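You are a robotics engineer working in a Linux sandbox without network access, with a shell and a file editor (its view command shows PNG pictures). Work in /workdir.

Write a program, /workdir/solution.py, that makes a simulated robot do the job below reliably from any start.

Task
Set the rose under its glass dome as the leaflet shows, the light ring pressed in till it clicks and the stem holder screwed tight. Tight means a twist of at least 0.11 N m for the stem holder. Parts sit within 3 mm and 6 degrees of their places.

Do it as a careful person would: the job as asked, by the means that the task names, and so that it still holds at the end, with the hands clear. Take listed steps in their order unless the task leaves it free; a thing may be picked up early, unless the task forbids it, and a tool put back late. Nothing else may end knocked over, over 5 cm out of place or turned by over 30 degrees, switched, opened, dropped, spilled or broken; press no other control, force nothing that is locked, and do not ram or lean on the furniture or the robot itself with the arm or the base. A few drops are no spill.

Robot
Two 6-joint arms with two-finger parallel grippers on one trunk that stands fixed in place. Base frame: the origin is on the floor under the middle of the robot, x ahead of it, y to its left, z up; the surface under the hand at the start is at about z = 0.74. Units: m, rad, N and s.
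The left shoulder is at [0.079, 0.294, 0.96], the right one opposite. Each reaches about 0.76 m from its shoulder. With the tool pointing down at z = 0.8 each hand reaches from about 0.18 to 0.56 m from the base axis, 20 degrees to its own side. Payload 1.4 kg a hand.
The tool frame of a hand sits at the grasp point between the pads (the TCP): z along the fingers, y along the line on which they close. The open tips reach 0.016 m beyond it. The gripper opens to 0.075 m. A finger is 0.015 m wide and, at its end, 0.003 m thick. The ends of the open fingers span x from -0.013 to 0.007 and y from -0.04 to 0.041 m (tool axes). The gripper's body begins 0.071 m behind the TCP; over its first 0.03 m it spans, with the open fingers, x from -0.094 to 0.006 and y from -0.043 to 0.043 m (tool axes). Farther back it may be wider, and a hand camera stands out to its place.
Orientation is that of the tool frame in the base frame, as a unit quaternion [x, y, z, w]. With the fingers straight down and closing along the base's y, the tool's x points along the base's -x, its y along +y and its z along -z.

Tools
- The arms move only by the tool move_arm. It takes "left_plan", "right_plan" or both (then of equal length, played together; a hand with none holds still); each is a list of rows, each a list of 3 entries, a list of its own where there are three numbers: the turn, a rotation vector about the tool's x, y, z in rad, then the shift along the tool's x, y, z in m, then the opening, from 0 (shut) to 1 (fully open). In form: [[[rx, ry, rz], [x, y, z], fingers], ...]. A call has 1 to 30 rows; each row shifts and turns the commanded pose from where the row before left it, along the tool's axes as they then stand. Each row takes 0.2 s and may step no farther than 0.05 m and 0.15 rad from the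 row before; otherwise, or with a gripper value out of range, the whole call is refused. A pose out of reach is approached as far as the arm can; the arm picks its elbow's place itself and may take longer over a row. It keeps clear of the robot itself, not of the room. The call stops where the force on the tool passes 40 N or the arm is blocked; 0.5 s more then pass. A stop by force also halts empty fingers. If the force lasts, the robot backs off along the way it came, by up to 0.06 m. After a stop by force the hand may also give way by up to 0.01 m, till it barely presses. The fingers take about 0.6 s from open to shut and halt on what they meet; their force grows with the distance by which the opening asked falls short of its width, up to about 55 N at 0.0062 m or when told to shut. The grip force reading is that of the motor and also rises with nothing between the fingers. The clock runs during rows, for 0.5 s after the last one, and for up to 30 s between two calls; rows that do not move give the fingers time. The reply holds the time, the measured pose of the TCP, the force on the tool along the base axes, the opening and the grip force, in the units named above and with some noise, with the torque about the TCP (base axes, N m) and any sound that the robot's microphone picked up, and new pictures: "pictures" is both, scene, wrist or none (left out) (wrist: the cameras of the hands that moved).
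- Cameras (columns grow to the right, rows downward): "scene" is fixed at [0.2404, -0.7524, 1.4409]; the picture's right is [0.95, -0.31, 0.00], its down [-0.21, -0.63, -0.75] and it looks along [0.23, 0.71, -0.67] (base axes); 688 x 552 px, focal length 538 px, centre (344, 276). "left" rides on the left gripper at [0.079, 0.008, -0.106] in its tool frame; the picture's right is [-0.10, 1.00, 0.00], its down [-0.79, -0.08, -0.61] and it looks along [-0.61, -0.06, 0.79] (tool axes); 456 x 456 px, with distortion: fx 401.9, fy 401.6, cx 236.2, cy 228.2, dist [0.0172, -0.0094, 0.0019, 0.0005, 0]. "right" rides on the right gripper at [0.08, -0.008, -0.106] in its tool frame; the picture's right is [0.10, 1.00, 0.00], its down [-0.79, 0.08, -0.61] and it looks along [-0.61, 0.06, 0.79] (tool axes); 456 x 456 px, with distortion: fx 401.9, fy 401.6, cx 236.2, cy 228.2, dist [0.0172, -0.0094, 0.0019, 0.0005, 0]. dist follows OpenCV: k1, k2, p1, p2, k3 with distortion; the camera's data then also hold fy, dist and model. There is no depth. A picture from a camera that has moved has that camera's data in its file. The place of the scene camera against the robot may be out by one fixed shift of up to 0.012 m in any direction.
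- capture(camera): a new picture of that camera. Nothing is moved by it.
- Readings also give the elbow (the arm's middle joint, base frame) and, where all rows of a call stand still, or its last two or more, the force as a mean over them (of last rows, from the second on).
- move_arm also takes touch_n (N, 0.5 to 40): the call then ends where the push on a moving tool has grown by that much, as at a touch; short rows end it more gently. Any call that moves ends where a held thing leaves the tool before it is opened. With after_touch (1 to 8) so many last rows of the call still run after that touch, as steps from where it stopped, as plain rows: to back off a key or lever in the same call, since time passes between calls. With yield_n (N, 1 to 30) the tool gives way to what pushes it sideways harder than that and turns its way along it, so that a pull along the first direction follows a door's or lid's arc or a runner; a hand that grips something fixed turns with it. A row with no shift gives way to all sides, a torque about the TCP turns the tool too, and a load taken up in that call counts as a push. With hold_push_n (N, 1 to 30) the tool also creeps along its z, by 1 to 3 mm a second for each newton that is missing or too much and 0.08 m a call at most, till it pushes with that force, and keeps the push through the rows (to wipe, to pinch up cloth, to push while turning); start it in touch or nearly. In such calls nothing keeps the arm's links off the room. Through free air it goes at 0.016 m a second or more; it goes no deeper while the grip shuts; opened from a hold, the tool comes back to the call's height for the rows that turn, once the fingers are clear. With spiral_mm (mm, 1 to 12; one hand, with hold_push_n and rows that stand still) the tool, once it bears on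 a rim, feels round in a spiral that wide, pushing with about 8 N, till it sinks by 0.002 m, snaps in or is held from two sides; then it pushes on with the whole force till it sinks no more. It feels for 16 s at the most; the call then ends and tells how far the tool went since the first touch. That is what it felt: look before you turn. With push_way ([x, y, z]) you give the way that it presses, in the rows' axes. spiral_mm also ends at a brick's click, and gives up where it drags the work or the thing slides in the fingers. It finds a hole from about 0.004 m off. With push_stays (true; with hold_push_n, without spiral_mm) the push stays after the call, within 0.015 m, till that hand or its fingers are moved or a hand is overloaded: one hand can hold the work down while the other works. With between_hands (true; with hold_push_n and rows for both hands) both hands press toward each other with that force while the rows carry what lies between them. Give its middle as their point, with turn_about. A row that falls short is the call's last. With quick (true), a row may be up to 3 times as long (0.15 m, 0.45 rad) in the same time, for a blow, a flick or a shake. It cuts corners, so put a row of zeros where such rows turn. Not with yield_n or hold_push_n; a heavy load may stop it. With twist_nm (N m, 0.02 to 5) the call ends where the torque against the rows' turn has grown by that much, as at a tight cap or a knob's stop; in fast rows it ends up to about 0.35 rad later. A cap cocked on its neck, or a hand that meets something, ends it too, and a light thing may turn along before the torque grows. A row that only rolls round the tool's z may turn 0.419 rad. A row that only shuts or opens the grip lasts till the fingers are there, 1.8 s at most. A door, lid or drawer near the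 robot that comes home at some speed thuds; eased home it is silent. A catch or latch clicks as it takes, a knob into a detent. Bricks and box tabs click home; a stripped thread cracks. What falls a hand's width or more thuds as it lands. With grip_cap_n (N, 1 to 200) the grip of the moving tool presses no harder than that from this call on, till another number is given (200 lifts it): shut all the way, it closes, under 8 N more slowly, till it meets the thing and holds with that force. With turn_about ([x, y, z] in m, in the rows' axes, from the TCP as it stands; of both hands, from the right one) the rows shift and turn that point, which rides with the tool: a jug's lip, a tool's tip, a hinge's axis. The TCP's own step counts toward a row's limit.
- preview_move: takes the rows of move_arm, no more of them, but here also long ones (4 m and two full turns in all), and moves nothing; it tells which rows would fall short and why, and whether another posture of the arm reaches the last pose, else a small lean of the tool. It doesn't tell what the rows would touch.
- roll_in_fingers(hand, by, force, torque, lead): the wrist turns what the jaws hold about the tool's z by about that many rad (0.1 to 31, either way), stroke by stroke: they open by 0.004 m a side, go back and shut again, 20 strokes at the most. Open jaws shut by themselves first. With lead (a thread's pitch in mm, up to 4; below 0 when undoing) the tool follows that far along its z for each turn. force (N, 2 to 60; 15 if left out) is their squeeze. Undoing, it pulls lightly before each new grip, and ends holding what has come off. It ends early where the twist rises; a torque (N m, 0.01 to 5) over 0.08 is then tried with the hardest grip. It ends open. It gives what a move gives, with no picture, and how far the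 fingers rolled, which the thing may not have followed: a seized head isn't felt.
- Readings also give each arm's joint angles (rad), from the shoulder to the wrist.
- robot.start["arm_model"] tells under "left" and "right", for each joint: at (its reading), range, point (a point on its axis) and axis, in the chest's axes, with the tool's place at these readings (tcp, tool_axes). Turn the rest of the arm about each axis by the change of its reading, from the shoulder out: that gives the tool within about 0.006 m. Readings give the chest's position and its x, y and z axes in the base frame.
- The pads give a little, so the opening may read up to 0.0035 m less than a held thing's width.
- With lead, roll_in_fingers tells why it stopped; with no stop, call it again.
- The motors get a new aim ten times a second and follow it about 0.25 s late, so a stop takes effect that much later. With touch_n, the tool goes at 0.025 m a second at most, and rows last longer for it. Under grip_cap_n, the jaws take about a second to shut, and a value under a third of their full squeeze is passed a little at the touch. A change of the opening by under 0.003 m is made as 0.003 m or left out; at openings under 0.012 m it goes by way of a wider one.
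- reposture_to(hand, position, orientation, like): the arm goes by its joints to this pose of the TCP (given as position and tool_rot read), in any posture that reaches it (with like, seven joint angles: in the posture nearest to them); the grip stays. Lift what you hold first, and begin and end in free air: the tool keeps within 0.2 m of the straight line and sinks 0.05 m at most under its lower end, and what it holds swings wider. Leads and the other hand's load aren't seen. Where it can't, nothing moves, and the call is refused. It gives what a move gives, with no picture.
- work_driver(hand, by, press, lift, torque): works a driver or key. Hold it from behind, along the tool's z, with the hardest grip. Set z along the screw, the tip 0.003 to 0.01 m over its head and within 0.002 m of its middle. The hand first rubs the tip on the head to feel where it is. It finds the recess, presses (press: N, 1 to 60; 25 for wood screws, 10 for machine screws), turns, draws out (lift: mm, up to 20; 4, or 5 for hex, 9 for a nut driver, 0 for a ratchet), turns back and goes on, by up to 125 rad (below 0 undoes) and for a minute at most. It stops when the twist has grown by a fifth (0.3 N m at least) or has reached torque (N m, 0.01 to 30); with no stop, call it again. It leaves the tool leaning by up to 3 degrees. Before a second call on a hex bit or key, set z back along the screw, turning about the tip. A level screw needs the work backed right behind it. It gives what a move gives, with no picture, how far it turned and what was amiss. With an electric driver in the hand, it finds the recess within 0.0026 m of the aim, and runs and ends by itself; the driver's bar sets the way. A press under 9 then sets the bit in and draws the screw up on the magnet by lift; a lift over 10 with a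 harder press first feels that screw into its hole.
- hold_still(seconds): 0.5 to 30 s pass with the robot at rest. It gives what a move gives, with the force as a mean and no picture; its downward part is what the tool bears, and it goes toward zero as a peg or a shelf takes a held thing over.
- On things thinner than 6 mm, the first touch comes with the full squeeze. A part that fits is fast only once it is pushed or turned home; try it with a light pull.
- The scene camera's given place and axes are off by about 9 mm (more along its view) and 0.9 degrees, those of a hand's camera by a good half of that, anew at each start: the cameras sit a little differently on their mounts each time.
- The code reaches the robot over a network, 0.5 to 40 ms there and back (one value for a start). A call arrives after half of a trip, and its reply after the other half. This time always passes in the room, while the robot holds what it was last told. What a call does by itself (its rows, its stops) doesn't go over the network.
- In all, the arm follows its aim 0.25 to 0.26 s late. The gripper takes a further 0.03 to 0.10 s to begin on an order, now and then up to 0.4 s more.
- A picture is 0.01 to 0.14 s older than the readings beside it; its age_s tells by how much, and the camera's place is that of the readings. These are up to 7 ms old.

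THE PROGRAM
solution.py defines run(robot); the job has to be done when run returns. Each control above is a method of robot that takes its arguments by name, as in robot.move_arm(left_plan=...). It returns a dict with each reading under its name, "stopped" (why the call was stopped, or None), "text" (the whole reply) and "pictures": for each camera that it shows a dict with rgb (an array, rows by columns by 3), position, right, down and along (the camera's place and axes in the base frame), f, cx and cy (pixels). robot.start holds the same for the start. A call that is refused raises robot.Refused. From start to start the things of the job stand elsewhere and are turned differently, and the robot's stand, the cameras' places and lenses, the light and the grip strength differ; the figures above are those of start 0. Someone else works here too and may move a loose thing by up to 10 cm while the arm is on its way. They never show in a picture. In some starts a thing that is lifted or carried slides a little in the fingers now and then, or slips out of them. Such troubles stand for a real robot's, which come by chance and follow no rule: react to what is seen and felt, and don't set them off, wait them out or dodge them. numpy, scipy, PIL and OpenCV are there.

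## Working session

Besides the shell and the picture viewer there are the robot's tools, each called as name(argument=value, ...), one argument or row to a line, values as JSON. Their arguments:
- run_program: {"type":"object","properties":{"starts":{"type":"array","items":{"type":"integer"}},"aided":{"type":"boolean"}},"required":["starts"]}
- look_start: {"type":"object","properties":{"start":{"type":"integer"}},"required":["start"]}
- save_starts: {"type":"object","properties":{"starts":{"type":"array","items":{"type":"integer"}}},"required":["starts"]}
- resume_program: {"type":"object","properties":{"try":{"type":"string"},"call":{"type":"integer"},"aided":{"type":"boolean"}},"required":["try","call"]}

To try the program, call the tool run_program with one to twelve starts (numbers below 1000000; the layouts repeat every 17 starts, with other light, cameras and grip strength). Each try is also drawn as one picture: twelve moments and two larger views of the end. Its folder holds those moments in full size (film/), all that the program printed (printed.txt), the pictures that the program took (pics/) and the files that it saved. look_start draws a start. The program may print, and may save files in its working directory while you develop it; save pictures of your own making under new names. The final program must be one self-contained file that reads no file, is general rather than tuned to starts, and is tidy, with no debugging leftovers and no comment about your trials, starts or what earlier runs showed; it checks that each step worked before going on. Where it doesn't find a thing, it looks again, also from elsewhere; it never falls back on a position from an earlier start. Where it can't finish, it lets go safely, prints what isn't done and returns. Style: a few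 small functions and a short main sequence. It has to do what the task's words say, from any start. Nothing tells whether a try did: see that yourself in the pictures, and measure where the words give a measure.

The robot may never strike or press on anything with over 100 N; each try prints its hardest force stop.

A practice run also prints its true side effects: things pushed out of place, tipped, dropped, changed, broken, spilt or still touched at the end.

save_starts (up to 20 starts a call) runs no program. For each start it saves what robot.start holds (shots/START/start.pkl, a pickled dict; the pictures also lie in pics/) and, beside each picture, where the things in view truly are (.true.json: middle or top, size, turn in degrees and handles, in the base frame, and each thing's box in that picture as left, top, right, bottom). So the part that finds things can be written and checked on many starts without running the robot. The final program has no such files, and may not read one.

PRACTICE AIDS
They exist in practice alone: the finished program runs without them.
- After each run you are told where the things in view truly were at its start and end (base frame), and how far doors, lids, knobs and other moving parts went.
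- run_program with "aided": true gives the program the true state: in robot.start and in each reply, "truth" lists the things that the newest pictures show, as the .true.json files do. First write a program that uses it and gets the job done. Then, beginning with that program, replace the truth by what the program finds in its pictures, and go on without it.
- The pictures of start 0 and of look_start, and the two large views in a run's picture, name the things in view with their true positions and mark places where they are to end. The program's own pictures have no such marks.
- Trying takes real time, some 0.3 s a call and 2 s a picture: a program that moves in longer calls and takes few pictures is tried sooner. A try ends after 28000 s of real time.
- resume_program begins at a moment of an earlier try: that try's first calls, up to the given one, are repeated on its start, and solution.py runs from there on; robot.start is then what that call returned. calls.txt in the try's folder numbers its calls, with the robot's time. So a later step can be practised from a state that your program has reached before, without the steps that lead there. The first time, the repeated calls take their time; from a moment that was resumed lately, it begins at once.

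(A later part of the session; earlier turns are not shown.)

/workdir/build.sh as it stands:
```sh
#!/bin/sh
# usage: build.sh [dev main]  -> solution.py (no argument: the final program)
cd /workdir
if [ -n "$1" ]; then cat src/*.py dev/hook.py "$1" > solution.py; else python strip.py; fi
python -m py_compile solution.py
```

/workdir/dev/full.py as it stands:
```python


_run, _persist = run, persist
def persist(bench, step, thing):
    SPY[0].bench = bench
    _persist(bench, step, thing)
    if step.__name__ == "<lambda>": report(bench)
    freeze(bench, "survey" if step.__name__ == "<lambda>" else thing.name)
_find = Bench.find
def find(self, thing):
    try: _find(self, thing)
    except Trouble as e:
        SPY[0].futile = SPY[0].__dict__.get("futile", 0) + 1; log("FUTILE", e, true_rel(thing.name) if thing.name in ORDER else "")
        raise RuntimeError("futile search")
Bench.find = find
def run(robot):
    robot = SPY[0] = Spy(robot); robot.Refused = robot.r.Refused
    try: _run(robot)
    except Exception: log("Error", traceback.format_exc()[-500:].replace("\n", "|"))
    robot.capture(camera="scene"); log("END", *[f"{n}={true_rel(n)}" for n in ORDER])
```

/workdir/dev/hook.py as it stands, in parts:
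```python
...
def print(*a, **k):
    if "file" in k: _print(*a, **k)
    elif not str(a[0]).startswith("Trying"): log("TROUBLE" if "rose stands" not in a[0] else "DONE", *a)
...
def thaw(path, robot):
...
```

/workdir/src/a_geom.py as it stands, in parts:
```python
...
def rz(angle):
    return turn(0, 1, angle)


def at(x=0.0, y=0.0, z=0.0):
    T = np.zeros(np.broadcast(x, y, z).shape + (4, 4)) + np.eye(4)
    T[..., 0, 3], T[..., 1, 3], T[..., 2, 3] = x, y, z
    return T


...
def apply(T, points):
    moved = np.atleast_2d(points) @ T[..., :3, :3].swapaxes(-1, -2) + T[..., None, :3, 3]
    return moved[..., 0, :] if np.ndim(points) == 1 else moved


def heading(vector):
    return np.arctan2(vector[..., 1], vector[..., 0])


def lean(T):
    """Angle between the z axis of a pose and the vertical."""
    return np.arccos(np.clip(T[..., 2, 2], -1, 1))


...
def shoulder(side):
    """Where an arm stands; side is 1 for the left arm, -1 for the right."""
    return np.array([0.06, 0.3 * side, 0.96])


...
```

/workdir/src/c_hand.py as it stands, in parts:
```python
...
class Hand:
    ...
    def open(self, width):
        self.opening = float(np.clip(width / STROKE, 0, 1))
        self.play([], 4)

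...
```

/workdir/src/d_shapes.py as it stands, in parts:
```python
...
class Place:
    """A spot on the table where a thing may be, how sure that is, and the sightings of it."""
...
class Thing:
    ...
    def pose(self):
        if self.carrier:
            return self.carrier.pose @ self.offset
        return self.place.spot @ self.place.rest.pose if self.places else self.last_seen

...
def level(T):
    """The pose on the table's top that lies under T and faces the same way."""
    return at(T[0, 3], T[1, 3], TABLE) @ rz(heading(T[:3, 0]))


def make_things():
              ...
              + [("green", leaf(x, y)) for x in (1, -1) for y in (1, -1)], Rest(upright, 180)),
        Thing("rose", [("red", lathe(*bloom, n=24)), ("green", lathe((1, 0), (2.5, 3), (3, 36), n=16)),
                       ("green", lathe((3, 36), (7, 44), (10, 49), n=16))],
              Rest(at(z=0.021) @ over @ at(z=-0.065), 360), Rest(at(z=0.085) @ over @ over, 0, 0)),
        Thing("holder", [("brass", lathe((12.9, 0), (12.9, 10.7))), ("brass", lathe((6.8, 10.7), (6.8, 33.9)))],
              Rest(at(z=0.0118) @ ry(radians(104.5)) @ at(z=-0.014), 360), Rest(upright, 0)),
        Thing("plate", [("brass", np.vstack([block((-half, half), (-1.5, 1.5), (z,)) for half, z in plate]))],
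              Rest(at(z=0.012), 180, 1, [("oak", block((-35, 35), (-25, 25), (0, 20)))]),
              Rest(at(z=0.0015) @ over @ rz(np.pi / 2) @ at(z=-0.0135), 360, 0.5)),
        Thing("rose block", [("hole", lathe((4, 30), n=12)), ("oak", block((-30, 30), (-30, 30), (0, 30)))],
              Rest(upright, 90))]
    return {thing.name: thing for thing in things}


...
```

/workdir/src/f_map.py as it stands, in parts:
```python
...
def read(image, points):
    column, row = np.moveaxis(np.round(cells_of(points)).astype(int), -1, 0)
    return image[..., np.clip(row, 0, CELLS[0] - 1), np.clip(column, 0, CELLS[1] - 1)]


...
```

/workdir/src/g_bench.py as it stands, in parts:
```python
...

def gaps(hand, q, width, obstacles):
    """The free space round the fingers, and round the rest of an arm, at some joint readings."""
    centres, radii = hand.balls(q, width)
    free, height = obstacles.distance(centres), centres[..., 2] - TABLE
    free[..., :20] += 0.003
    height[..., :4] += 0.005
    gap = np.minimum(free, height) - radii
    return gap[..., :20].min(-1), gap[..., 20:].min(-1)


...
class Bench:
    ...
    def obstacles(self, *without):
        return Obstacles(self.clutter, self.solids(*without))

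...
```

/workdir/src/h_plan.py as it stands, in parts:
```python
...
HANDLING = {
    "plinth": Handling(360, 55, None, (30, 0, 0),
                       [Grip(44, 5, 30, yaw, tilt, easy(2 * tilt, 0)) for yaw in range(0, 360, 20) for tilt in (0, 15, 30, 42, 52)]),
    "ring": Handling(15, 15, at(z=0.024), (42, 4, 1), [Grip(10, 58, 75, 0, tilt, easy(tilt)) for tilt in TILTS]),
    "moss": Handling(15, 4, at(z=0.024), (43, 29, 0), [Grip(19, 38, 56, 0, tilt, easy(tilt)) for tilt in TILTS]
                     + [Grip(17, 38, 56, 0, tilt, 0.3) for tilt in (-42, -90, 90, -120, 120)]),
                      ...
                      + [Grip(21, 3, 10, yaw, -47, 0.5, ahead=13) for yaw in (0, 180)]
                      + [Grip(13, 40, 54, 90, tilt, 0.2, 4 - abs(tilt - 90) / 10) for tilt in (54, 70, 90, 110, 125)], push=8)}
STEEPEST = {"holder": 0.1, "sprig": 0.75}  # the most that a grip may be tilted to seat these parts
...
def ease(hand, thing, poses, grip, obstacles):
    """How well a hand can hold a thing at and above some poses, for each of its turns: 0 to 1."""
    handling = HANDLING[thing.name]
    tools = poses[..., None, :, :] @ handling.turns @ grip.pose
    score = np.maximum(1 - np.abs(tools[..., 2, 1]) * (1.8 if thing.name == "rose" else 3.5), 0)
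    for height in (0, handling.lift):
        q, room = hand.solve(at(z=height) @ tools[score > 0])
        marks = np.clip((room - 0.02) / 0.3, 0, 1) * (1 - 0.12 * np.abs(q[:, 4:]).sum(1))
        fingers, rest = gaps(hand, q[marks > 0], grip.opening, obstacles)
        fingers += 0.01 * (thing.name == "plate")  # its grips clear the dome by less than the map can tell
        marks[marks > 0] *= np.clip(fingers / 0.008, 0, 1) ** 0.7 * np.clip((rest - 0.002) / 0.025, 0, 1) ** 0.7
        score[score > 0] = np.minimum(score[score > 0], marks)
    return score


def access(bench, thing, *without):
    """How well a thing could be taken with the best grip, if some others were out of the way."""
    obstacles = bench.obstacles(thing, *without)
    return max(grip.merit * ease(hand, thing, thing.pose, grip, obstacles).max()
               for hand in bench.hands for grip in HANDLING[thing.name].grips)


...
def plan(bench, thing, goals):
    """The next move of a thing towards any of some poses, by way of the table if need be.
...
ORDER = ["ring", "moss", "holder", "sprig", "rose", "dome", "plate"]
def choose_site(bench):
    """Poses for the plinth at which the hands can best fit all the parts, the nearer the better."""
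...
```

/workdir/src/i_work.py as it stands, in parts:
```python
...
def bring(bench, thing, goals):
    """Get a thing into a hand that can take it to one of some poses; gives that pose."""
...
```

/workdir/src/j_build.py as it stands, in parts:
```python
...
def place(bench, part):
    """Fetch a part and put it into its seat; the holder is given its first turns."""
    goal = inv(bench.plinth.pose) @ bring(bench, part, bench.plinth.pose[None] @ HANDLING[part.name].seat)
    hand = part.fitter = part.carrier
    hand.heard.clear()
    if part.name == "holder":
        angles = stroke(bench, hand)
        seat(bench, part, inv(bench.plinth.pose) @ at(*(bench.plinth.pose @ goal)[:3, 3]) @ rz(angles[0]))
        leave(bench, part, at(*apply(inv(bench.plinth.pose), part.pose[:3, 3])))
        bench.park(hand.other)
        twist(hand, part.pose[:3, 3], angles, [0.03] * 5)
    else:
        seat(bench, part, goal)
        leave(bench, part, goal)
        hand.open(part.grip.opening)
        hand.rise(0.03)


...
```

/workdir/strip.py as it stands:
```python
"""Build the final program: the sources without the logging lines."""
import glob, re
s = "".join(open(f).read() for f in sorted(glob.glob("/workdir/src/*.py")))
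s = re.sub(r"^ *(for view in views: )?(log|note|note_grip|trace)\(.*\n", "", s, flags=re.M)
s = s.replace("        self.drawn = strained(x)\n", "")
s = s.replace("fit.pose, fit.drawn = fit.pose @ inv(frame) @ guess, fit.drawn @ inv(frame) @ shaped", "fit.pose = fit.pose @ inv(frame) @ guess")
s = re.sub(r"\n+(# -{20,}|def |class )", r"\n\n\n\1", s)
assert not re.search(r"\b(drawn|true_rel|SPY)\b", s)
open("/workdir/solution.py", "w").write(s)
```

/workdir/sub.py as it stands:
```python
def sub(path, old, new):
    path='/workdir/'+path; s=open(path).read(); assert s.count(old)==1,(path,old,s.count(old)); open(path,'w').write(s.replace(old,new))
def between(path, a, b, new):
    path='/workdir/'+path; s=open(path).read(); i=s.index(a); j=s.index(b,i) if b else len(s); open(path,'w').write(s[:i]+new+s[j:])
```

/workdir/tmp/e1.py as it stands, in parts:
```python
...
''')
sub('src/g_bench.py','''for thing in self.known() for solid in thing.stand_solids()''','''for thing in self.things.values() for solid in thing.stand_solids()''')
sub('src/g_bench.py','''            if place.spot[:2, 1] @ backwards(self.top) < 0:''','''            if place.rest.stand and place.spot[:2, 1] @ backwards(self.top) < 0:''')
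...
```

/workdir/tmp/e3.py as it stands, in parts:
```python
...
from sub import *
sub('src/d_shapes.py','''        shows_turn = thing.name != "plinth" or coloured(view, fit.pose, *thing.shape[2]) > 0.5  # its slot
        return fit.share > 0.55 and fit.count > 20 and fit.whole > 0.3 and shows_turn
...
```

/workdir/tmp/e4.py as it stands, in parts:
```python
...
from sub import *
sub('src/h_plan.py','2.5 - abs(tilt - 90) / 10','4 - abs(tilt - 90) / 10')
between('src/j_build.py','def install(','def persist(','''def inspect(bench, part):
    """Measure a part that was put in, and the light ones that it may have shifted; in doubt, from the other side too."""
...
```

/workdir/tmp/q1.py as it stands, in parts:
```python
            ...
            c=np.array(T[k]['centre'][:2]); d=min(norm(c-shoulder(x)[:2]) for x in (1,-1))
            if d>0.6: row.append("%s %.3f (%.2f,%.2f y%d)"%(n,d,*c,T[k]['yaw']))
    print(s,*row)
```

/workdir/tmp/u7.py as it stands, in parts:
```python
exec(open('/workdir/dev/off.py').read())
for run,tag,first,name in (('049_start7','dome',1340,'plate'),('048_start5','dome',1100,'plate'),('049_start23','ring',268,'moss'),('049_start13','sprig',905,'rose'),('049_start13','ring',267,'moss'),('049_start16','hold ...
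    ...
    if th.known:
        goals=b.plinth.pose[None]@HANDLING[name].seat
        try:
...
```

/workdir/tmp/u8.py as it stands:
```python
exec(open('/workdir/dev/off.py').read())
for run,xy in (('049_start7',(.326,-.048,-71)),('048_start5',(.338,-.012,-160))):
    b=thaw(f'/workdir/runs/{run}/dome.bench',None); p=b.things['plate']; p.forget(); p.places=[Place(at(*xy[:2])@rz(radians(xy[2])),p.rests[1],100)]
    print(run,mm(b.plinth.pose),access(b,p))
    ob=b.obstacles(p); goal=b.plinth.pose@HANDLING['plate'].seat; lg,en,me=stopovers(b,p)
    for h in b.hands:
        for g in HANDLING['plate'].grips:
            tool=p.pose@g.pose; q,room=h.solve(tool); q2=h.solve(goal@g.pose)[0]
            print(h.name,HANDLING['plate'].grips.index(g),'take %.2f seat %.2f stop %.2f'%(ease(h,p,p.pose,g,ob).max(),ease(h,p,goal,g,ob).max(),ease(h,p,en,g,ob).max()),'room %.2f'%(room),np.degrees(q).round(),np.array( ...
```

```bash
cd /workdir && python - <<'EOF'
from sub import *
sub('src/d_shapes.py','@ over @ rz(np.pi / 2)','@ over @ rz(-np.pi / 2)')
sub('src/j_build.py','''    goal = inv(bench.plinth.pose) @ bring(bench, part, bench.plinth.pose[None] @ HANDLING[part.name].seat)
''','''    site = level(bench.plinth.pose)
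    goal = inv(site) @ bring(bench, part, site[None] @ HANDLING[part.name].seat)
''')
EOF
sed -i 's/goal=b.plinth.pose@/goal=level(b.plinth.pose)@/' tmp/u8.py; python tmp/u8.py | cut -c1-150 | grep -v "take 0.00 seat 0.00 stop 0.00"; sed -i 's/goals=b.plinth.pose\[None\]/goals=level(b.plinth.pose)[None]/' tmp/u7.py; python tmp/u7.py | grep -v "^   [0-9]"
```

```text
049_start7 [359.11  46.88 744.21   0.9    0.09  13.72] 0.33624907946838356
left 1 take 0.00 seat 0.00 stop 0.33 room -0.36 [-57.  94. -76.  19.   8. -12.] [-2.   7.5] [ -6. -18.]
left 3 take 0.00 seat 0.21 stop 0.00 room -1.07 [-40. 108. -76.  59. -15.  89.] [ 12.12 -40.  ] [0.   8.99]
left 4 take 0.00 seat 0.00 stop 0.44 room -0.36 [-57.  93. -76.  19.   9. -13.] [-2.   7.5] [ -6. -18.]
left 5 take 0.00 seat 0.00 stop 0.78 room -0.28 [-56.  89. -76.   7.   5. -15.] [-2. -1.] [ -6. -18.]
left 6 take 0.00 seat 0.00 stop 0.84 room 0.57 [-54.  62. -27. -35.   0. -18.] [  2.49 -11.5 ] [ -6.   -30.22]
left 7 take 0.00 seat 0.00 stop 0.99 room 1.18 [-52.  44.   8. -70.  -6. -19.] [ 2.5 -6. ] [ -6.   -41.87]
left 8 take 0.00 seat 0.00 stop 0.98 room 1.01 [-50.  37.  27. -97. -12. -19.] [ -6. -18.] [ -6.   -43.34]
right 0 take 0.00 seat 0.00 stop 0.91 room 0.50 [ 19.  48.  29. -78.  41. -86.] [-5.52 -2.27] [7.53 1.13]
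right 1 take 0.34 seat 0.27 stop 0.51 room 0.45 [ 21.  44.  30. -77.  35. -88.] [-2.43 10.53] [7.56 7.86]
right 2 take 0.00 seat 0.00 stop 0.56 room -1.14 [  41.  101.   50. -243.   20.   94.] [-28.5 -45.5] [14.87 -6.  ]
right 4 take 0.45 seat 0.55 stop 0.49 room 0.44 [ 22.  44.  30. -77.  35. -89.] [ 1.29 14.25] [ 5.29 18.01]
right 5 take 0.23 seat 0.00 stop 0.99 room 0.32 [ 28.  37.  30. -72.  19. -96.] [3.99 6.5 ] [  2.01 -12.43]
right 6 take 0.00 seat 0.00 stop 1.00 room 0.16 [  38.   36.   25.  -62.   -1. -105.] [  2.48 -11.5 ] [  1.75 -62.  ]
right 7 take 0.00 seat 0.00 stop 0.99 room -0.03 [  48.   41.   13.  -46.  -19. -116.] [ 2.5 -6. ] [   4.55 -101.34]
right 8 take 0.00 seat 0.00 stop 0.99 room -0.20 [  54.   50.    0.  -29.  -30. -126.] [ -6. -18.] [  -4.16 -137.76]
048_start5 [439.52  11.1  742.58   0.85   0.97 -89.53] 0.023229212397154052
left 0 take 0.00 seat 0.33 stop 0.00 room 0.48 [-71.  55.  12. -66.  42. -90.] [ -5.53 -15.  ] [7.74 8.68]
left 1 take 0.00 seat 0.58 stop 0.43 room 0.44 [-69.  52.  13. -65.  36. -93.] [-2.43 -7.19] [ 7.77 17.  ]
left 4 take 0.12 seat 0.25 stop 0.58 room 0.43 [-69.  51.  13. -65.  36. -93.] [1.29 3.81] [5.43 6.5 ]
left 5 take 0.00 seat 0.00 stop 0.98 room 0.33 [-63.  46.  13. -62.  20. -99.] [ 3.99 -1.  ] [  4.78 -12.43]
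left 6 take 0.00 seat 0.00 stop 0.99 room 0.19 [ -55.   44.    8.  -53.   -0. -107.] [  2.48 -19.  ] [  4.65 -62.  ]
left 7 take 0.00 seat 0.00 stop 1.00 room 0.02 [ -46.   49.   -3.  -38.  -18. -117.] [  3.74 -19.  ] [   4.6  -101.33]
left 8 take 0.00 seat 0.00 stop 0.99 room -0.15 [ -41.   58.  -17.  -23.  -30. -127.] [  4.39 -32.85] [  -4.16 -127.47]
right 0 take 0.00 seat 0.33 stop 0.92 room -0.54 [  59.   44.   53. -128.  -25.  148.] [ -5.54 -15.  ] [7.74 8.67]
right 1 take 0.00 seat 0.58 stop 0.67 room -0.53 [  58.   39.   50. -116.  -21.  147.] [-2.45 -7.19] [ 7.77 17.  ]
right 4 take 0.00 seat 0.25 stop 0.57 room -0.53 [  57.   39.   50. -115.  -21.  148.] [1.27 3.81] [5.43 6.5 ]
right 5 take 0.00 seat 0.00 stop 0.93 room -0.54 [ 53.  34.  38. -86. -11. 148.] [ 3.98 -1.  ] [  4.78 -12.43]
right 6 take 0.00 seat 0.00 stop 0.99 room -0.59 [ 48.  40.  17. -53.  -0. 151.] [  2.48 -19.  ] [  4.65 -62.01]
right 7 take 0.00 seat 0.00 stop 1.00 room -0.69 [ 44.  54. -11. -20.   8. 156.] [  3.75 -19.  ] [   4.6  -101.33]
right 8 take 0.00 seat 0.00 stop 1.00 room -0.77 [ 42.  73. -44.   9.  12. 161.] [  4.4  -32.84] [  -4.16 -126.16]
049_start7 plate
   plan acc 0.34 right 1 tilt at source 36 landing 54 [372.39  -7.52 769.  ] lean 0 True 0s
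048_start5 plate
   plan acc 0.02 left 4 tilt at source 36 landing 54 [383.52  10.64 769.  ] lean 0 True 0s
049_start23 moss
   plan acc 0.29 left 12 tilt at source 30 landing 30 [ 426.   -118.61  758.9 ] lean 90 False 1s
   plan acc 0.38 right 7 tilt at source 38 landing 52 [345.8  135.59 764.  ] lean 0 True 0s
049_start13 rose
   plan acc 0.35 left 1 tilt at source 50 landing 40 [356.5  251.29 761.  ] lean 90 False 2s
   plan acc 0.94 left 9 tilt at source 28 landing 62 [404.13 -60.12 800.  ] lean 0 True 0s
049_start13 moss
   plan acc 0.94 left 2 tilt at source 15 landing 15 [405.59 -60.29 764.  ] lean 0 True 0s
049_start16 sprig
   plan acc 0.85 right 67 tilt at source 25 landing 25 [ 466.3 -118.3  799. ] lean 0 True 1s
```

```bash
cd /workdir && python - <<'EOF'
from sub import *
sub('src/g_bench.py','def gaps(hand, q, width, obstacles):','def gaps(hand, q, width, obstacles, leeway=0.0):')
sub('src/g_bench.py','free[..., :20] += 0.003','free[..., :20] += 0.003 + leeway')
sub('src/h_plan.py','''        fingers, rest = gaps(hand, q[marks > 0], grip.opening, obstacles)
        fingers += 0.01 * (thing.name == "plate")  # its grips clear the dome by less than the map can tell
''','''        fingers, rest = gaps(hand, q[marks > 0], grip.opening, obstacles, leeway)
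''')
sub('src/h_plan.py','''    handling = HANDLING[thing.name]
    tools = poses''','''    handling = HANDLING[thing.name]
    leeway = 0.01 * (thing.name == "plate")  # its grips clear the dome by less than the map can tell
    tools = poses''')
sub('src/h_plan.py','0.2, 4 - abs(tilt - 90) / 10','0.4, 3.5 - abs(tilt - 90) / 10')
EOF
python tmp/u7.py | grep -v "^   [0-9]" | head -6
cat > tmp/q6.py <<'EOF'
exec(open('/workdir/dev/off.py').read())
def simulate(b):
    out=[]
    for n in ['plinth']+ORDER:
        th=b.things[n]; txt=n[:3]+':'
        if not th.known: out.append(txt+'unknown'); continue
        try:
            goals=choose_site(b) if n=='plinth' else b.plinth.pose[None]@HANDLING[n].seat
            for k in range(6):
                if access(b,th)<.02:
                    txt+='DRAG,'; h=min(b.hands,key=lambda h:norm(shoulder(h.side)-th.pose[:3,3])); w=(shoulder(h.side)-th.pose[:3,3])[:2]; th.place.spot=at(*.07*w/norm(w))@th.place.spot; continue
                h,g,src,land,fin=plan(b,th,goals); e=ease(h,th,src,g,b.obstacles(th))[0]; e2=ease(h,th,land,g,b.obstacles(th))[0]
                txt+='%s%d(%d,%d)'%(h.name[0],HANDLING[n].grips.index(g),e*10,e2*10)
                if fin and n!='plinth': th.carrier,th.offset=b.plinth,inv(b.plinth.pose)@land; break
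                rest=min(th.rests,key=lambda r:abs(lean(r.pose)-lean(land)))
                th.places=[Place(at(*apply(land,inv(rest.pose)[:3,3]))@rz(heading(land[:3,2] if lean(rest.pose)>1 else land[:3,0])),rest,100)]
                if fin: txt+='%.2f,%.2f'%tuple(land[:2,3]); break
        except Trouble as e: txt+=str(e)
        out.append(txt)
    return out
for p in sys.argv[1:]:
    t=time.time(); print(p.split('/')[-2][4:],*simulate(thaw(p,None)),'%.0fs'%(time.time()-t),flush=True)
EOF
python tmp/q6.py runs/049_start*/survey.bench runs/048_start[14]/survey.bench runs/029_start[023]/survey.bench 2>&1 | cut -c1-220
```

```text
049_start7 plate
   plan acc 0.06 right 4 tilt at source 36 landing 54 [372.39  -7.52 769.  ] lean 0 True 0s
048_start5 plate
   plan acc 0.02 left 4 tilt at source 36 landing 54 [383.52  10.64 769.  ] lean 0 True 0s
049_start23 moss
   plan acc 0.29 left 12 tilt at source 30 landing 30 [ 426.   -118.61  758.9 ] lean 90 False 1s
start10 pli:l68(9,9)l5(7,9)0.33,0.33 rin:l1(6,6) mos:l2(9,6) hol:l9(8,8)l7(5,4)l0(9,9) spr:l10(9,9) ros:l11(3,4) dom:l3(9,9) pla:r1(7,7) 16s
start11 pli:l80(9,8)0.47,0.05 rin:l2(9,6) mos:l2(9,6) hol:l7(5,4)l0(9,8) spr:l4(9,8) ros:l2(9,8)l9(8,9) dom:r3(9,9) pla:r2(5,5) 12s
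start12 pli:r51(8,9)0.47,-0.03 rin:l2(9,6) mos:l3(9,6) hol:l7(1,4)r0(9,8) spr:l12(8,7) ros:r10(7,9) dom:r3(9,9) pla:r1(6,5) 9s
start13 pli:r50(8,9)0.41,-0.06 rin:l2(9,6) mos:l2(9,7) hol:l7(4,4)r0(9,9) spr:l10(9,9) ros:r10(8,9) dom:r3(9,9) pla:r2(5,6) 10s
start14 pli:l0(8,9)0.42,0.12 rin:l1(9,6) mos:l1(9,7) hol:l14(9,9)r7(5,5)l0(9,9) spr:l66(9,9) ros:l8(6,9) dom:r3(9,9) pla:r1(5,7) 14s
start15 pli:r7(9,9)0.38,0.14 rin:l2(9,6) mos:l1(9,7) hol:l9(9,9)r7(5,4)l0(9,9) spr:l67(8,9) ros:r3(8,8)r9(8,9) dom:r3(9,9) pla:r1(6,6) 17s
start16 pli:r35(7,9)0.47,-0.12 rin:r2(9,6) mos:r1(9,7) hol:l12(8,9)r7(5,4)r0(9,9) spr:r67(9,9) ros:l12(5,6) dom:r3(9,9) pla:r0(5,3) 16s
start22 pli:l60(2,8)0.27,0.18 rin:l3(8,5) mos:l1(9,7) hol:r9(9,9)l7(5,4)l0(9,9) spr:l65(8,9) ros:r9(8,9) dom:r3(9,9) pla:r1(6,5) 18s
start23 pli:l0(9,9)0.35,0.14 rin:l3(9,6) mos:l1(9,7) hol:l9(9,9)l7(6,5)l0(9,9) spr:l66(9,9) ros:l14(9,9)l11(9,7) dom:r3(9,9) pla:r0(8,4) 18s
start7 pli:r2(9,8)0.36,0.05 rin:l3(9,6) mos:r1(9,7) hol:r9(9,8)r7(5,5)r0(9,8) spr:l65(9,9) ros:r10(8,9) dom:r3(9,9) pla:r1(5,5) 15s
start8 pli:l70(9,9)0.36,-0.05 rin:l1(9,6) mos:l1(8,7) hol:l7(4,4)l0(9,8) spr:l66(8,9) ros:l11(9,9) dom:l5(9,9) pla:r1(7,5) 10s
start9 pli:l0(8,9)0.42,0.08 rin:r4(9,5) mos:r6(5,6) hol:l9(9,8)l7(5,4)l0(9,9) spr:l10(9,9) ros:r10(5,9) dom:r3(9,9) pla:r1(6,7) 16s
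start1 pli:r45(9,9)0.39,-0.07 rin:l2(9,6) mos:r2(9,6) hol:l9(8,9)l7(5,5)r0(9,9) spr:l4(9,7) ros:unknown dom:r3(9,9) pla:r1(6,4) 16s
start4 pli:l16(7,8)0.45,-0.02 rin:l4(9,5) mos:r2(9,6) hol:l11(8,9)r7(5,5)r0(9,8) spr:l10(9,9) ros:l11(9,9) dom:r3(9,9) pla:r2(6,5) 16s
start0 pli:l20(8,9)0.43,0.14 rin:l2(9,6) mos:l1(9,7) hol:r7(4,5)l0(9,9) spr:l55(1,2)l65(9,8) ros:r12(5,6) dom:r4(9,9) pla:r1(6,6) 14s
start2 pli:r25(6,9)0.45,-0.09 rin:r2(9,6) mos:l3(9,6) hol:l14(9,9)l7(6,4)r0(9,9) spr:r10(9,8) ros:r4(0,6) dom:r3(9,9) pla:r3(6,7) 19s
start3 pli:l65(8,8)0.35,0.09 rin:l1(9,6) mos:l4(9,6) hol:l21(8,9)l7(4,4)l0(9,9) spr:l66(9,9) ros:r10(9,9) dom:r3(9,9) pla:r1(7,6) 16s
```

```bash
cd /workdir && ./build.sh dev/full.py && python -m pyflakes solution.py 2>/dev/null | head; cp -r src tmp/src_050
```

```text
(no output)
```

run_program(
  starts=[34,35,36,37,38,40,41,42,43,45,47,48],
  aided=true,
)

```text
start 34: the program ran to its end; ended at 1870 s after 1365 calls; force stops 0; side effects: none; picture: runs/050_start34/film.png
truly, at the start (base frame, m): marble plinth middle [0.549, 0.172, 0.767], turned -1.0 degrees; moss cushion middle [0.33, 0.075, 0.752], turned -122.0 degrees; leaf sprig middle [0.703, 0.024, 0.747], turned 29.0 degrees; rose head middle [0.373, -0.41, 0.761], turned 39.0 degrees; glass dome middle [0.55, -0.227, 0.822], turned -82.0 degrees; name plate middle [0.489, -0.361, 0.765], turned -55.0 degrees; light ring middle [0.354, -0.076, 0.746], turned 141.0 degrees; stem holder middle [0.429, 0.016, 0.751], turned 149.0 degrees; copper boiler middle [0.39, -0.545, 0.786], turned -90.0 degrees; stove sleeve middle [0.37, -0.665, 0.762], turned -90.0 degrees; onion head middle [0.505, -0.5, 0.77], turned -90.0 degrees; plate block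 middle [0.489, -0.361, 0.75], turned -55.0 degrees; petal column middle [0.5, -0.6, 0.768], turned -90.0 degrees; rose block middle [0.4, -0.195, 0.755], turned -90.0 degrees
truly, at the end (base frame, m): marble plinth middle [0.442, 0.14, 0.767], turned -61.0 degrees; moss cushion middle [0.441, 0.14, 0.776], turned -121.0 degrees; leaf sprig middle [0.441, 0.14, 0.806], turned 119.0 degrees; rose head middle [0.441, 0.137, 0.844], turned -163.0 degrees; glass dome middle [0.443, 0.14, 0.843], turned -48.0 degrees; name plate middle [0.393, 0.112, 0.782], turned -61.0 degrees; light ring middle [0.442, 0.14, 0.771], turned 172.0 degrees; stem holder middle [0.442, 0.14, 0.805], turned 29.0 degrees; copper boiler middle [0.39, -0.545, 0.786], turned -90.0 degrees; rose block middle [0.4, -0.195, 0.755], turned -90.0 degrees; plate block middle [0.491, -0.362, 0.75], turned -55.0 degrees; stove sleeve middle [0.37, -0.665, 0.762], turned -90.0 degrees; onion head middle [0.505, -0.5, 0.77], turned -90.0 degrees

start 35: the program ran to its end; ended at 1693 s after 1262 calls; force stops 0; side effects: none; picture: runs/050_start35/film.png
truly, at the start (base frame, m): marble plinth middle [0.369, -0.117, 0.767], turned 165.0 degrees; moss cushion middle [0.549, -0.124, 0.752], turned -170.0 degrees; leaf sprig middle [0.574, -0.048, 0.747], turned -25.0 degrees; rose head middle [0.622, -0.276, 0.761], turned 80.0 degrees; glass dome middle [0.509, -0.284, 0.822], turned -85.0 degrees; name plate middle [0.514, -0.418, 0.765], turned -91.0 degrees; light ring middle [0.351, 0.072, 0.746], turned 137.0 degrees; stem holder middle [0.447, 0.038, 0.751], turned -113.0 degrees; rose block middle [0.4, -0.245, 0.755], turned -90.0 degrees; plate block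 middle [0.514, -0.418, 0.75], turned -91.0 degrees; copper boiler middle [0.39, -0.595, 0.786], turned -90.0 degrees; onion head middle [0.505, -0.55, 0.77], turned -90.0 degrees
truly, at the end (base frame, m): marble plinth middle [0.393, -0.069, 0.767], turned -60.0 degrees; moss cushion middle [0.392, -0.069, 0.776], turned -149.0 degrees; leaf sprig middle [0.393, -0.07, 0.806], turned -58.0 degrees; rose head middle [0.391, -0.071, 0.844], turned 97.0 degrees; glass dome middle [0.394, -0.069, 0.843], turned -53.0 degrees; name plate middle [0.345, -0.098, 0.782], turned -60.0 degrees; light ring middle [0.393, -0.069, 0.771], turned 128.0 degrees; stem holder middle [0.393, -0.069, 0.805], turned -51.0 degrees; rose block middle [0.4, -0.245, 0.755], turned -90.0 degrees; copper boiler middle [0.39, -0.595, 0.786], turned -90.0 degrees; plate block middle [0.515, -0.418, 0.75], turned -91.0 degrees; onion head middle [0.505, -0.55, 0.77], turned -90.0 degrees

start 36: the program ran to its end; ended at 1588 s after 1057 calls; force stops 0; side effects: none; picture: runs/050_start36/film.png
truly, at the start (base frame, m): marble plinth middle [0.475, -0.01, 0.767], turned -169.0 degrees; moss cushion middle [0.576, 0.12, 0.752], turned 46.0 degrees; leaf sprig middle [0.321, -0.043, 0.747], turned 179.0 degrees; rose head middle [0.257, -0.131, 0.761], turned -137.0 degrees; glass dome middle [0.493, -0.265, 0.822], turned -68.0 degrees; name plate middle [0.282, -0.292, 0.765], turned -80.0 degrees; light ring middle [0.348, 0.132, 0.746], turned 41.0 degrees; stem holder middle [0.588, 0.192, 0.751], turned -32.0 degrees; rose block middle [0.35, -0.195, 0.755], turned -90.0 degrees; plate block middle [0.282, -0.292, 0.75], turned -80.0 degrees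; leaflet middle [0.678, -0.19, 0.873], turned -93.0 degrees
truly, at the end (base frame, m): marble plinth middle [0.451, -0.087, 0.767], turned 129.0 degrees; moss cushion middle [0.452, -0.087, 0.776], turned 25.0 degrees; leaf sprig middle [0.451, -0.087, 0.806], turned 129.0 degrees; rose head middle [0.336, 0.117, 0.755], turned -51.0 degrees; glass dome middle [0.493, -0.265, 0.822], turned -68.0 degrees; name plate middle [0.282, -0.292, 0.765], turned -80.0 degrees; light ring middle [0.451, -0.087, 0.771], turned 15.0 degrees; stem holder middle [0.451, -0.087, 0.805], turned 169.0 degrees; plate block middle [0.282, -0.292, 0.75], turned -80.0 degrees; copper boiler middle [0.34, -0.545, 0.786], turned -90.0 degrees; rose block middle [0.35, -0.195, 0.755], turned -90.0 degrees; onion head middle [0.455, -0.5, 0.77], turned -90.0 degrees; petal column middle [0.45, -0.6, 0.768], turned -90.0 degrees

start 37: the program ran to its end; ended at 1765 s after 1282 calls; force stops 0; side effects: none; picture: runs/050_start37/film.png
truly, at the start (base frame, m): marble plinth middle [0.495, 0.104, 0.767], turned 143.0 degrees; moss cushion middle [0.638, 0.248, 0.752], turned -58.0 degrees; leaf sprig middle [0.503, 0.287, 0.747], turned -142.0 degrees; rose head middle [0.304, -0.126, 0.761], turned 91.0 degrees; glass dome middle [0.52, -0.247, 0.822], turned 80.0 degrees; name plate middle [0.524, -0.123, 0.765], turned -67.0 degrees; light ring middle [0.387, 0.262, 0.746], turned 91.0 degrees; stem holder middle [0.713, 0.231, 0.751], turned -67.0 degrees; rose block middle [0.4, -0.045, 0.755], turned -90.0 degrees; plate block middle [0.524, -0.123, 0.75], turned -67.0 degrees
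truly, at the end (base frame, m): marble plinth middle [0.378, 0.084, 0.767], turned 7.0 degrees; moss cushion middle [0.378, 0.084, 0.776], turned -88.0 degrees; leaf sprig middle [0.378, 0.085, 0.806], turned -173.0 degrees; rose head middle [0.378, 0.083, 0.844], turned 137.0 degrees; glass dome middle [0.379, 0.084, 0.843], turned 134.0 degrees; name plate middle [0.385, 0.028, 0.782], turned 7.0 degrees; light ring middle [0.378, 0.084, 0.771], turned 68.0 degrees; stem holder middle [0.378, 0.084, 0.805], turned 22.0 degrees; copper boiler middle [0.39, -0.395, 0.786], turned -90.0 degrees; stove sleeve middle [0.37, -0.515, 0.762], turned -90.0 degrees; petal column middle [0.5, -0.45, 0.768], turned -90.0 degrees

start 38: the program ran to its end; ended at 1559 s after 1213 calls; force stops 0; side effects: none; picture: runs/050_start38/film.png
truly, at the start (base frame, m): marble plinth middle [0.497, 0.023, 0.767], turned -89.0 degrees; moss cushion middle [0.267, 0.04, 0.752], turned -88.0 degrees; leaf sprig middle [0.369, 0.083, 0.747], turned -55.0 degrees; rose head middle [0.341, 0.198, 0.761], turned 80.0 degrees; glass dome middle [0.53, -0.14, 0.822], turned 85.0 degrees; name plate middle [0.351, -0.202, 0.765], turned -67.0 degrees; light ring middle [0.635, 0.196, 0.746], turned -49.0 degrees; stem holder middle [0.456, 0.182, 0.751], turned -148.0 degrees; rose block middle [0.35, -0.095, 0.755], turned -90.0 degrees; plate block middle [0.351, -0.202, 0.75], turned -67.0 degrees
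truly, at the end (base frame, m): marble plinth middle [0.439, -0.015, 0.767], turned -90.0 degrees; moss cushion middle [0.439, -0.015, 0.776], turned -118.0 degrees; leaf sprig middle [0.439, -0.015, 0.806], turned -91.0 degrees; rose head middle [0.44, -0.012, 0.844], turned 39.0 degrees; glass dome middle [0.439, -0.015, 0.843], turned 100.0 degrees; name plate middle [0.382, -0.014, 0.782], turned -90.0 degrees; light ring middle [0.439, -0.015, 0.771], turned -79.0 degrees; stem holder middle [0.439, -0.015, 0.805], turned -16.0 degrees; copper boiler middle [0.34, -0.445, 0.786], turned -90.0 degrees; stove sleeve middle [0.32, -0.565, 0.762], turned -90.0 degrees; plate block middle [0.353, -0.201, 0.75], turned -67.0 degrees; onion head middle [0.455, -0.4, 0.77], turned -90.0 degrees; petal column middle [0.45, -0.5, 0.768], turned -90.0 degrees; rose block middle [0.35, -0.095, 0.755], turned -90.0 degrees

start 40: the program ran to its end; ended at 1536 s after 1134 calls; force stops 0; side effects: none; picture: runs/050_start40/film.png
truly, at the start (base frame, m): marble plinth middle [0.39, 0.2, 0.767], turned -16.0 degrees; moss cushion middle [0.53, 0.358, 0.752], turned -129.0 degrees; leaf sprig middle [0.555, 0.268, 0.747], turned -159.0 degrees; rose head middle [0.603, 0.064, 0.761], turned 39.0 degrees; glass dome middle [0.585, -0.171, 0.822], turned 98.0 degrees; name plate middle [0.37, -0.165, 0.765], turned -69.0 degrees; light ring middle [0.604, 0.172, 0.746], turned 49.0 degrees; stem holder middle [0.414, 0.377, 0.751], turned -8.0 degrees; rose block middle [0.4, -0.045, 0.755], turned -90.0 degrees; plate block middle [0.37, -0.165, 0.75], turned -69.0 degrees
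truly, at the end (base frame, m): marble plinth middle [0.382, 0.133, 0.767], turned -34.0 degrees; moss cushion middle [0.382, 0.132, 0.776], turned -171.0 degrees; leaf sprig middle [0.383, 0.133, 0.806], turned 146.0 degrees; rose head middle [0.384, 0.135, 0.844], turned 48.0 degrees; glass dome middle [0.383, 0.134, 0.843], turned 142.0 degrees; name plate middle [0.351, 0.086, 0.782], turned -34.0 degrees; light ring middle [0.382, 0.133, 0.771], turned 26.0 degrees; stem holder middle [0.382, 0.133, 0.805], turned -12.0 degrees; copper boiler middle [0.39, -0.395, 0.786], turned -90.0 degrees; stove sleeve middle [0.37, -0.515, 0.762], turned -90.0 degrees; plate block middle [0.373, -0.166, 0.75], turned -69.0 degrees; petal column middle [0.5, -0.45, 0.768], turned -90.0 degrees; onion head middle [0.505, -0.35, 0.77], turned -90.0 degrees

start 41: the program ran to its end; ended at 1571 s after 1237 calls; force stops 0; side effects: none; picture: runs/050_start41/film.png
truly, at the start (base frame, m): marble plinth middle [0.573, -0.128, 0.767], turned 43.0 degrees; moss cushion middle [0.416, -0.051, 0.752], turned 149.0 degrees; leaf sprig middle [0.439, 0.132, 0.747], turned 131.0 degrees; rose head middle [0.318, -0.107, 0.761], turned 28.0 degrees; glass dome middle [0.58, -0.307, 0.822], turned -129.0 degrees; name plate middle [0.388, -0.363, 0.765], turned -123.0 degrees; light ring middle [0.531, 0.037, 0.746], turned 63.0 degrees; stem holder middle [0.404, -0.142, 0.751], turned 24.0 degrees; rose block middle [0.4, -0.245, 0.755], turned -90.0 degrees; plate block middle [0.388, -0.363, 0.75], turned -123.0 degrees; onion head middle [0.505, -0.55, 0.77], turned -90.0 degrees
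truly, at the end (base frame, m): marble plinth middle [0.361, 0.045, 0.767], turned 10.0 degrees; moss cushion middle [0.361, 0.045, 0.776], turned 144.0 degrees; leaf sprig middle [0.361, 0.045, 0.806], turned -168.0 degrees; rose head middle [0.359, 0.044, 0.844], turned 151.0 degrees; glass dome middle [0.361, 0.046, 0.843], turned -75.0 degrees; name plate middle [0.371, -0.01, 0.782], turned 10.0 degrees; light ring middle [0.361, 0.045, 0.771], turned 41.0 degrees; stem holder middle [0.361, 0.045, 0.805], turned -23.0 degrees; plate block middle [0.39, -0.363, 0.75], turned -124.0 degrees; rose block middle [0.4, -0.245, 0.755], turned -90.0 degrees; copper boiler middle [0.39, -0.595, 0.786], turned -90.0 degrees; onion head middle [0.505, -0.55, 0.77], turned -90.0 degrees

start 42: the program ran to its end; ended at 2103 s after 891 calls; force stops 0; side effects: none; picture: runs/050_start42/film.png
truly, at the start (base frame, m): marble plinth middle [0.52, 0.233, 0.767], turned 121.0 degrees; moss cushion middle [0.468, 0.358, 0.752], turned 93.0 degrees; leaf sprig middle [0.305, 0.234, 0.747], turned 69.0 degrees; rose head middle [0.328, 0.092, 0.761], turned 58.0 degrees; glass dome middle [0.673, 0.091, 0.822], turned -150.0 degrees; name plate middle [0.579, 0.009, 0.765], turned -48.0 degrees; light ring middle [0.378, 0.165, 0.746], turned -95.0 degrees; stem holder middle [0.404, 0.443, 0.751], turned -88.0 degrees; rose block middle [0.456, 0.039, 0.755], turned -45.0 degrees; plate block middle [0.579, 0.009, 0.75], turned -48.0 degrees; ribbon reel middle [0.548, 0.626, 0.754], turned -45.0 degrees
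truly, at the end (base frame, m): marble plinth middle [0.52, 0.233, 0.767], turned 121.0 degrees; moss cushion middle [0.468, 0.358, 0.752], turned 93.0 degrees; leaf sprig middle [0.305, 0.234, 0.747], turned 69.0 degrees; rose head middle [0.328, 0.092, 0.761], turned 58.0 degrees; glass dome middle [0.673, 0.091, 0.822], turned -150.0 degrees; name plate middle [0.579, 0.009, 0.765], turned -48.0 degrees; light ring middle [0.378, 0.165, 0.746], turned -95.0 degrees; stem holder middle [0.404, 0.443, 0.751], turned -88.0 degrees

start 43: the program ran to its end; ended at 1531 s after 1146 calls; force stops 0; side effects: none; picture: runs/050_start43/film.png
truly, at the start (base frame, m): marble plinth middle [0.481, 0.042, 0.767], turned 60.0 degrees; moss cushion middle [0.657, -0.014, 0.752], turned -132.0 degrees; leaf sprig middle [0.344, 0.189, 0.747], turned -49.0 degrees; rose head middle [0.522, -0.173, 0.761], turned 177.0 degrees; glass dome middle [0.535, -0.306, 0.822], turned -18.0 degrees; name plate middle [0.413, -0.3, 0.765], turned -108.0 degrees; light ring middle [0.606, -0.126, 0.746], turned 77.0 degrees; stem holder middle [0.339, -0.038, 0.751], turned -102.0 degrees; rose block middle [0.4, -0.195, 0.755], turned -90.0 degrees; plate block middle [0.413, -0.3, 0.75], turned -108.0 degrees
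truly, at the end (base frame, m): marble plinth middle [0.406, 0.061, 0.767], turned 16.0 degrees; moss cushion middle [0.406, 0.061, 0.776], turned -127.0 degrees; leaf sprig middle [0.406, 0.061, 0.806], turned 17.0 degrees; rose head middle [0.403, 0.061, 0.844], turned 159.0 degrees; glass dome middle [0.407, 0.061, 0.843], turned 29.0 degrees; name plate middle [0.421, 0.007, 0.782], turned 17.0 degrees; light ring middle [0.406, 0.061, 0.771], turned 90.0 degrees; stem holder middle [0.406, 0.061, 0.805], turned -107.0 degrees; copper boiler middle [0.39, -0.545, 0.786], turned -90.0 degrees; plate block middle [0.414, -0.3, 0.75], turned -108.0 degrees; rose block middle [0.4, -0.195, 0.755], turned -90.0 degrees; stove sleeve middle [0.37, -0.665, 0.762], turned -90.0 degrees; onion head middle [0.505, -0.5, 0.77], turned -90.0 degrees

start 45: the program ran to its end; ended at 2091 s after 883 calls; force stops 0; side effects: none; picture: runs/050_start45/film.png
truly, at the start (base frame, m): marble plinth middle [0.518, 0.183, 0.767], turned 69.0 degrees; moss cushion middle [0.315, 0.273, 0.752], turned 23.0 degrees; leaf sprig middle [0.666, 0.275, 0.747], turned -157.0 degrees; rose head middle [0.259, 0.194, 0.761], turned -110.0 degrees; glass dome middle [0.481, -0.126, 0.822], turned -133.0 degrees; name plate middle [0.296, -0.086, 0.765], turned -67.0 degrees; light ring middle [0.382, 0.134, 0.746], turned -86.0 degrees; stem holder middle [0.393, 0.32, 0.751], turned 104.0 degrees; plate block middle [0.296, -0.086, 0.75], turned -67.0 degrees; rose block middle [0.35, 0.005, 0.755], turned -90.0 degrees; copper boiler middle [0.34, -0.345, 0.786], turned -90.0 degrees; onion head middle [0.455, -0.3, 0.77], turned -90.0 degrees; petal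 column middle [0.45, -0.4, 0.768], turned -90.0 degrees
truly, at the end (base frame, m): marble plinth middle [0.518, 0.183, 0.767], turned 69.0 degrees; moss cushion middle [0.315, 0.273, 0.752], turned 23.0 degrees; leaf sprig middle [0.666, 0.275, 0.747], turned -157.0 degrees; rose head middle [0.259, 0.194, 0.761], turned -110.0 degrees; glass dome middle [0.481, -0.126, 0.822], turned -133.0 degrees; name plate middle [0.296, -0.086, 0.765], turned -67.0 degrees; light ring middle [0.382, 0.134, 0.746], turned -86.0 degrees; stem holder middle [0.393, 0.32, 0.751], turned 104.0 degrees; copper boiler middle [0.34, -0.345, 0.786], turned -90.0 degrees; stove sleeve middle [0.32, -0.465, 0.762], turned -90.0 degrees; petal column middle [0.45, -0.4, 0.768], turned -90.0 degrees; onion head middle [0.455, -0.3, 0.77], turned -90.0 degrees; plate block middle [0.296, -0.086, 0.75], turned -67.0 degrees; slate base middle [0.445, -0.595, 0.754], turned -90.0 degrees

start 47: the program ran to its end; ended at 1700 s after 1301 calls; force stops 0; side effects: none; picture: runs/050_start47/film.png
truly, at the start (base frame, m): marble plinth middle [0.448, -0.035, 0.767], turned 101.0 degrees; moss cushion middle [0.499, 0.115, 0.752], turned -108.0 degrees; leaf sprig middle [0.423, 0.153, 0.747], turned -68.0 degrees; rose head middle [0.301, -0.143, 0.761], turned -179.0 degrees; glass dome middle [0.469, -0.286, 0.822], turned -156.0 degrees; name plate middle [0.297, -0.285, 0.765], turned -101.0 degrees; light ring middle [0.327, 0.194, 0.746], turned -44.0 degrees; stem holder middle [0.311, 0.014, 0.751], turned 54.0 degrees; rose block middle [0.35, -0.195, 0.755], turned -90.0 degrees; plate block middle [0.297, -0.285, 0.75], turned -101.0 degrees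; leaflet middle [0.708, -0.248, 0.873], turned -103.0 degrees; onion head middle [0.455, -0.5, 0.77], turned -90.0 degrees
truly, at the end (base frame, m): marble plinth middle [0.404, -0.061, 0.767], turned 147.0 degrees; moss cushion middle [0.404, -0.061, 0.776], turned -146.0 degrees; leaf sprig middle [0.404, -0.061, 0.806], turned -32.0 degrees; rose head middle [0.401, -0.062, 0.844], turned 117.0 degrees; glass dome middle [0.403, -0.062, 0.843], turned -115.0 degrees; name plate middle [0.306, -0.284, 0.761], turned -93.0 degrees; light ring middle [0.404, -0.061, 0.771], turned -66.0 degrees; stem holder middle [0.404, -0.061, 0.805], turned -132.0 degrees; plate block middle [0.297, -0.287, 0.75], turned -101.0 degrees; copper boiler middle [0.343, -0.548, 0.786], turned -91.0 degrees; rose block middle [0.35, -0.195, 0.755], turned -90.0 degrees; onion head middle [0.455, -0.5, 0.77], turned -90.0 degrees; petal column middle [0.45, -0.6, 0.768], turned -90.0 degrees

start 48: the program ran to its end; ended at 1610 s after 1196 calls; force stops 0; side effects: none; picture: runs/050_start48/film.png
truly, at the start (base frame, m): marble plinth middle [0.513, 0.151, 0.767], turned 44.0 degrees; moss cushion middle [0.519, 0.311, 0.752], turned 100.0 degrees; leaf sprig middle [0.478, 0.405, 0.747], turned 40.0 degrees; rose head middle [0.311, 0.214, 0.761], turned -156.0 degrees; glass dome middle [0.508, -0.123, 0.822], turned -175.0 degrees; name plate middle [0.399, -0.099, 0.765], turned -115.0 degrees; light ring middle [0.318, 0.377, 0.746], turned -68.0 degrees; stem holder middle [0.613, 0.442, 0.751], turned 18.0 degrees; rose block middle [0.35, 0.005, 0.755], turned -90.0 degrees; plate block middle [0.399, -0.099, 0.75], turned -115.0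 degrees; copper boiler middle [0.34, -0.345, 0.786], turned -90.0 degrees; onion head middle [0.455, -0.3, 0.77], turned -90.0 degrees
truly, at the end (base frame, m): marble plinth middle [0.472, 0.089, 0.767], turned -35.0 degrees; moss cushion middle [0.472, 0.089, 0.776], turned 53.0 degrees; leaf sprig middle [0.471, 0.089, 0.806], turned -33.0 degrees; rose head middle [0.472, 0.089, 0.844], turned 86.0 degrees; glass dome middle [0.473, 0.089, 0.843], turned -167.0 degrees; name plate middle [0.44, 0.042, 0.782], turned -35.0 degrees; light ring middle [0.472, 0.089, 0.771], turned -118.0 degrees; stem holder middle [0.472, 0.089, 0.805], turned -11.0 degrees; copper boiler middle [0.34, -0.345, 0.786], turned -90.0 degrees; stove sleeve middle [0.32, -0.465, 0.762], turned -90.0 degrees; petal column middle [0.45, -0.4, 0.768], turned -90.0 degrees; onion head middle [0.455, -0.3, 0.77], turned -90.0 degrees; slate base middle [0.445, -0.595, 0.754], turned -90.0 degrees; plate block middle [0.4, -0.097, 0.75], turned -114.0 degrees
```

```bash
cd /workdir; ./s 050 200
```

```text
== 050_start34
711 984s AGAIN the sprig is not in the fingers
742 1041s AGAIN the fingers do not get down to the sprig
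855 1225s AGAIN the sprig is not in the fingers
1365 1870s END ring=00 y233 t0 z24-37 moss=-0-1 y300 t0 z24-48 holder=00 y90 t0 z48-82 sprig=-0-1 y180 t0 z59-74 rose=2-2 y258 t5 z60-149 dome=01 y13 t0 z21-186 plate=1-56 y0 t0 z29-56
== 050_start35
1262 1693s END ring=00 y188 t0 z24-37 moss=-0-1 y271 t0 z24-48 holder=00 y9 t0 z48-82 sprig=1-1 y2 t0 z59-74 rose=1-3 y157 t4 z60-149 dome=11 y7 t0 z21-186 plate=1-56 y0 t0 z29-56
== 050_start36
253 384s AGAIN the moss is not where it was seen
374 560s AGAIN left hand: the held thing left the tool
806 1128s AGAIN the rose is not in the fingers
977 1434s AGAIN the rose is not where it should be
1019 1500s AGAIN the rose is not where it was seen
1054 1578s TROUBLE Giving up: the rose could not be put in its place
1056 1588s TROUBLE Not done: rose dome plate
1057 1588s END ring=00 y246 t0 z24-37 moss=-1-1 y256 t0 z24-48 holder=00 y40 t0 z48-82 sprig=00 y0 t0 z59-74 rose=231-39 y180 t73 z-23-52 dome=-16579 y163 t0 z0-165 plate=-53260 y151 t0 z12-39
== 050_start37
370 555s AGAIN left hand: the held thing left the tool
415 629s AGAIN the holder is not in the fingers
513 810s AGAIN right hand: the held thing left the tool
1282 1765s END ring=00 y61 t0 z24-37 moss=00 y265 t0 z24-48 holder=00 y15 t0 z48-82 sprig=01 y180 t0 z59-74 rose=-0-1 y130 t0 z62-147 dome=1-0 y127 t0 z21-186 plate=0-56 y0 t0 z29-56
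== 050_start38
794 1071s AGAIN left hand: the held thing left the tool
1213 1559s END ring=00 y11 t0 z24-37 moss=00 y332 t0 z24-48 holder=00 y74 t0 z48-82 sprig=00 y359 t0 z59-74 rose=-31 y129 t5 z60-149 dome=00 y190 t0 z21-186 plate=-1-57 y0 t0 z29-56
== 050_start40
1134 1536s END ring=00 y60 t0 z24-37 moss=1-1 y223 t0 z24-48 holder=00 y22 t0 z48-82 sprig=11 y180 t0 z59-74 rose=13 y82 t5 z60-149 dome=01 y176 t0 z21-186 plate=1-56 y0 t0 z29-56
== 050_start41
768 1040s AGAIN left hand: the held thing left the tool
1237 1572s END ring=0-0 y31 t0 z24-37 moss=0-0 y134 t0 z24-48 holder=0-0 y327 t0 z48-82 sprig=0-0 y182 t0 z59-74 rose=-2-1 y141 t5 z60-149 dome=01 y275 t0 z21-186 plate=0-56 y0 t0 z29-56
== 050_start42
108 257s AGAIN the right camera did not get a steady sight of the plinth
887 2093s TROUBLE Giving up: the plinth could not be put in its place
890 2103s TROUBLE Not done: ring moss holder sprig rose dome plate
891 2103s END ring=15157 y144 t0 z0-13 moss=134-20 y332 t0 z0-24 holder=240-9 y151 t105 z-6-28 sprig=112184 y308 t0 z0-15 rose=-22237 y297 t90 z0-43 dome=-201-58 y89 t0 z0-165 plate=-22265 y191 t0 z12
== 050_start43
90 215s AGAIN the plinth is not where it was seen
1146 1531s END ring=00 y74 t0 z24-37 moss=00 y217 t0 z24-48 holder=00 y237 t0 z48-82 sprig=00 y1 t0 z59-74 rose=-31 y143 t5 z60-149 dome=1-0 y13 t0 z21-186 plate=-0-56 y1 t0 z29-56
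== 050_start45
107 255s AGAIN the right camera did not get a steady sight of the plinth
879 2081s TROUBLE Giving up: the plinth could not be put in its place
882 2091s TROUBLE Not done: ring moss holder sprig rose dome plate
883 2091s END ring=-94109 y205 t0 z0-13 moss=11222 y314 t0 z0-24 holder=83166 y35 t105 z-6-28 sprig=139-105 y134 t0 z0-15 rose=-83246 y181 t90 z0-43 dome=-302-76 y158 t0 z0-165 plate=-331111 y224 t0 z
== 050_start47
295 421s AGAIN the ring did not click
534 715s AGAIN the holder is not where it was seen
1215 1542s AGAIN out of the right arms reach
1256 1607s AGAIN the plate is not where it was seen
1290 1682s AGAIN the plate is out of reach
1298 1694s TROUBLE Giving up: the plate could not be put in its place
1300 1700s TROUBLE Not done: plate
1301 1700s END ring=00 y147 t0 z24-37 moss=00 y67 t0 z24-48 holder=00 y81 t0 z48-82 sprig=00 y181 t0 z59-74 rose=22 y330 t4 z60-149 dome=01 y98 t0 z21-186 plate=-39240 y120 t90 z20-23
== 050_start48
1196 1610s END ring=00 y277 t0 z24-37 moss=00 y88 t0 z24-48 holder=00 y24 t0 z48-82 sprig=-1-1 y2 t0 z59-74 rose=00 y121 t0 z62-147 dome=11 y228 t0 z21-186 plate=1-57 y0 t0 z29-56
```

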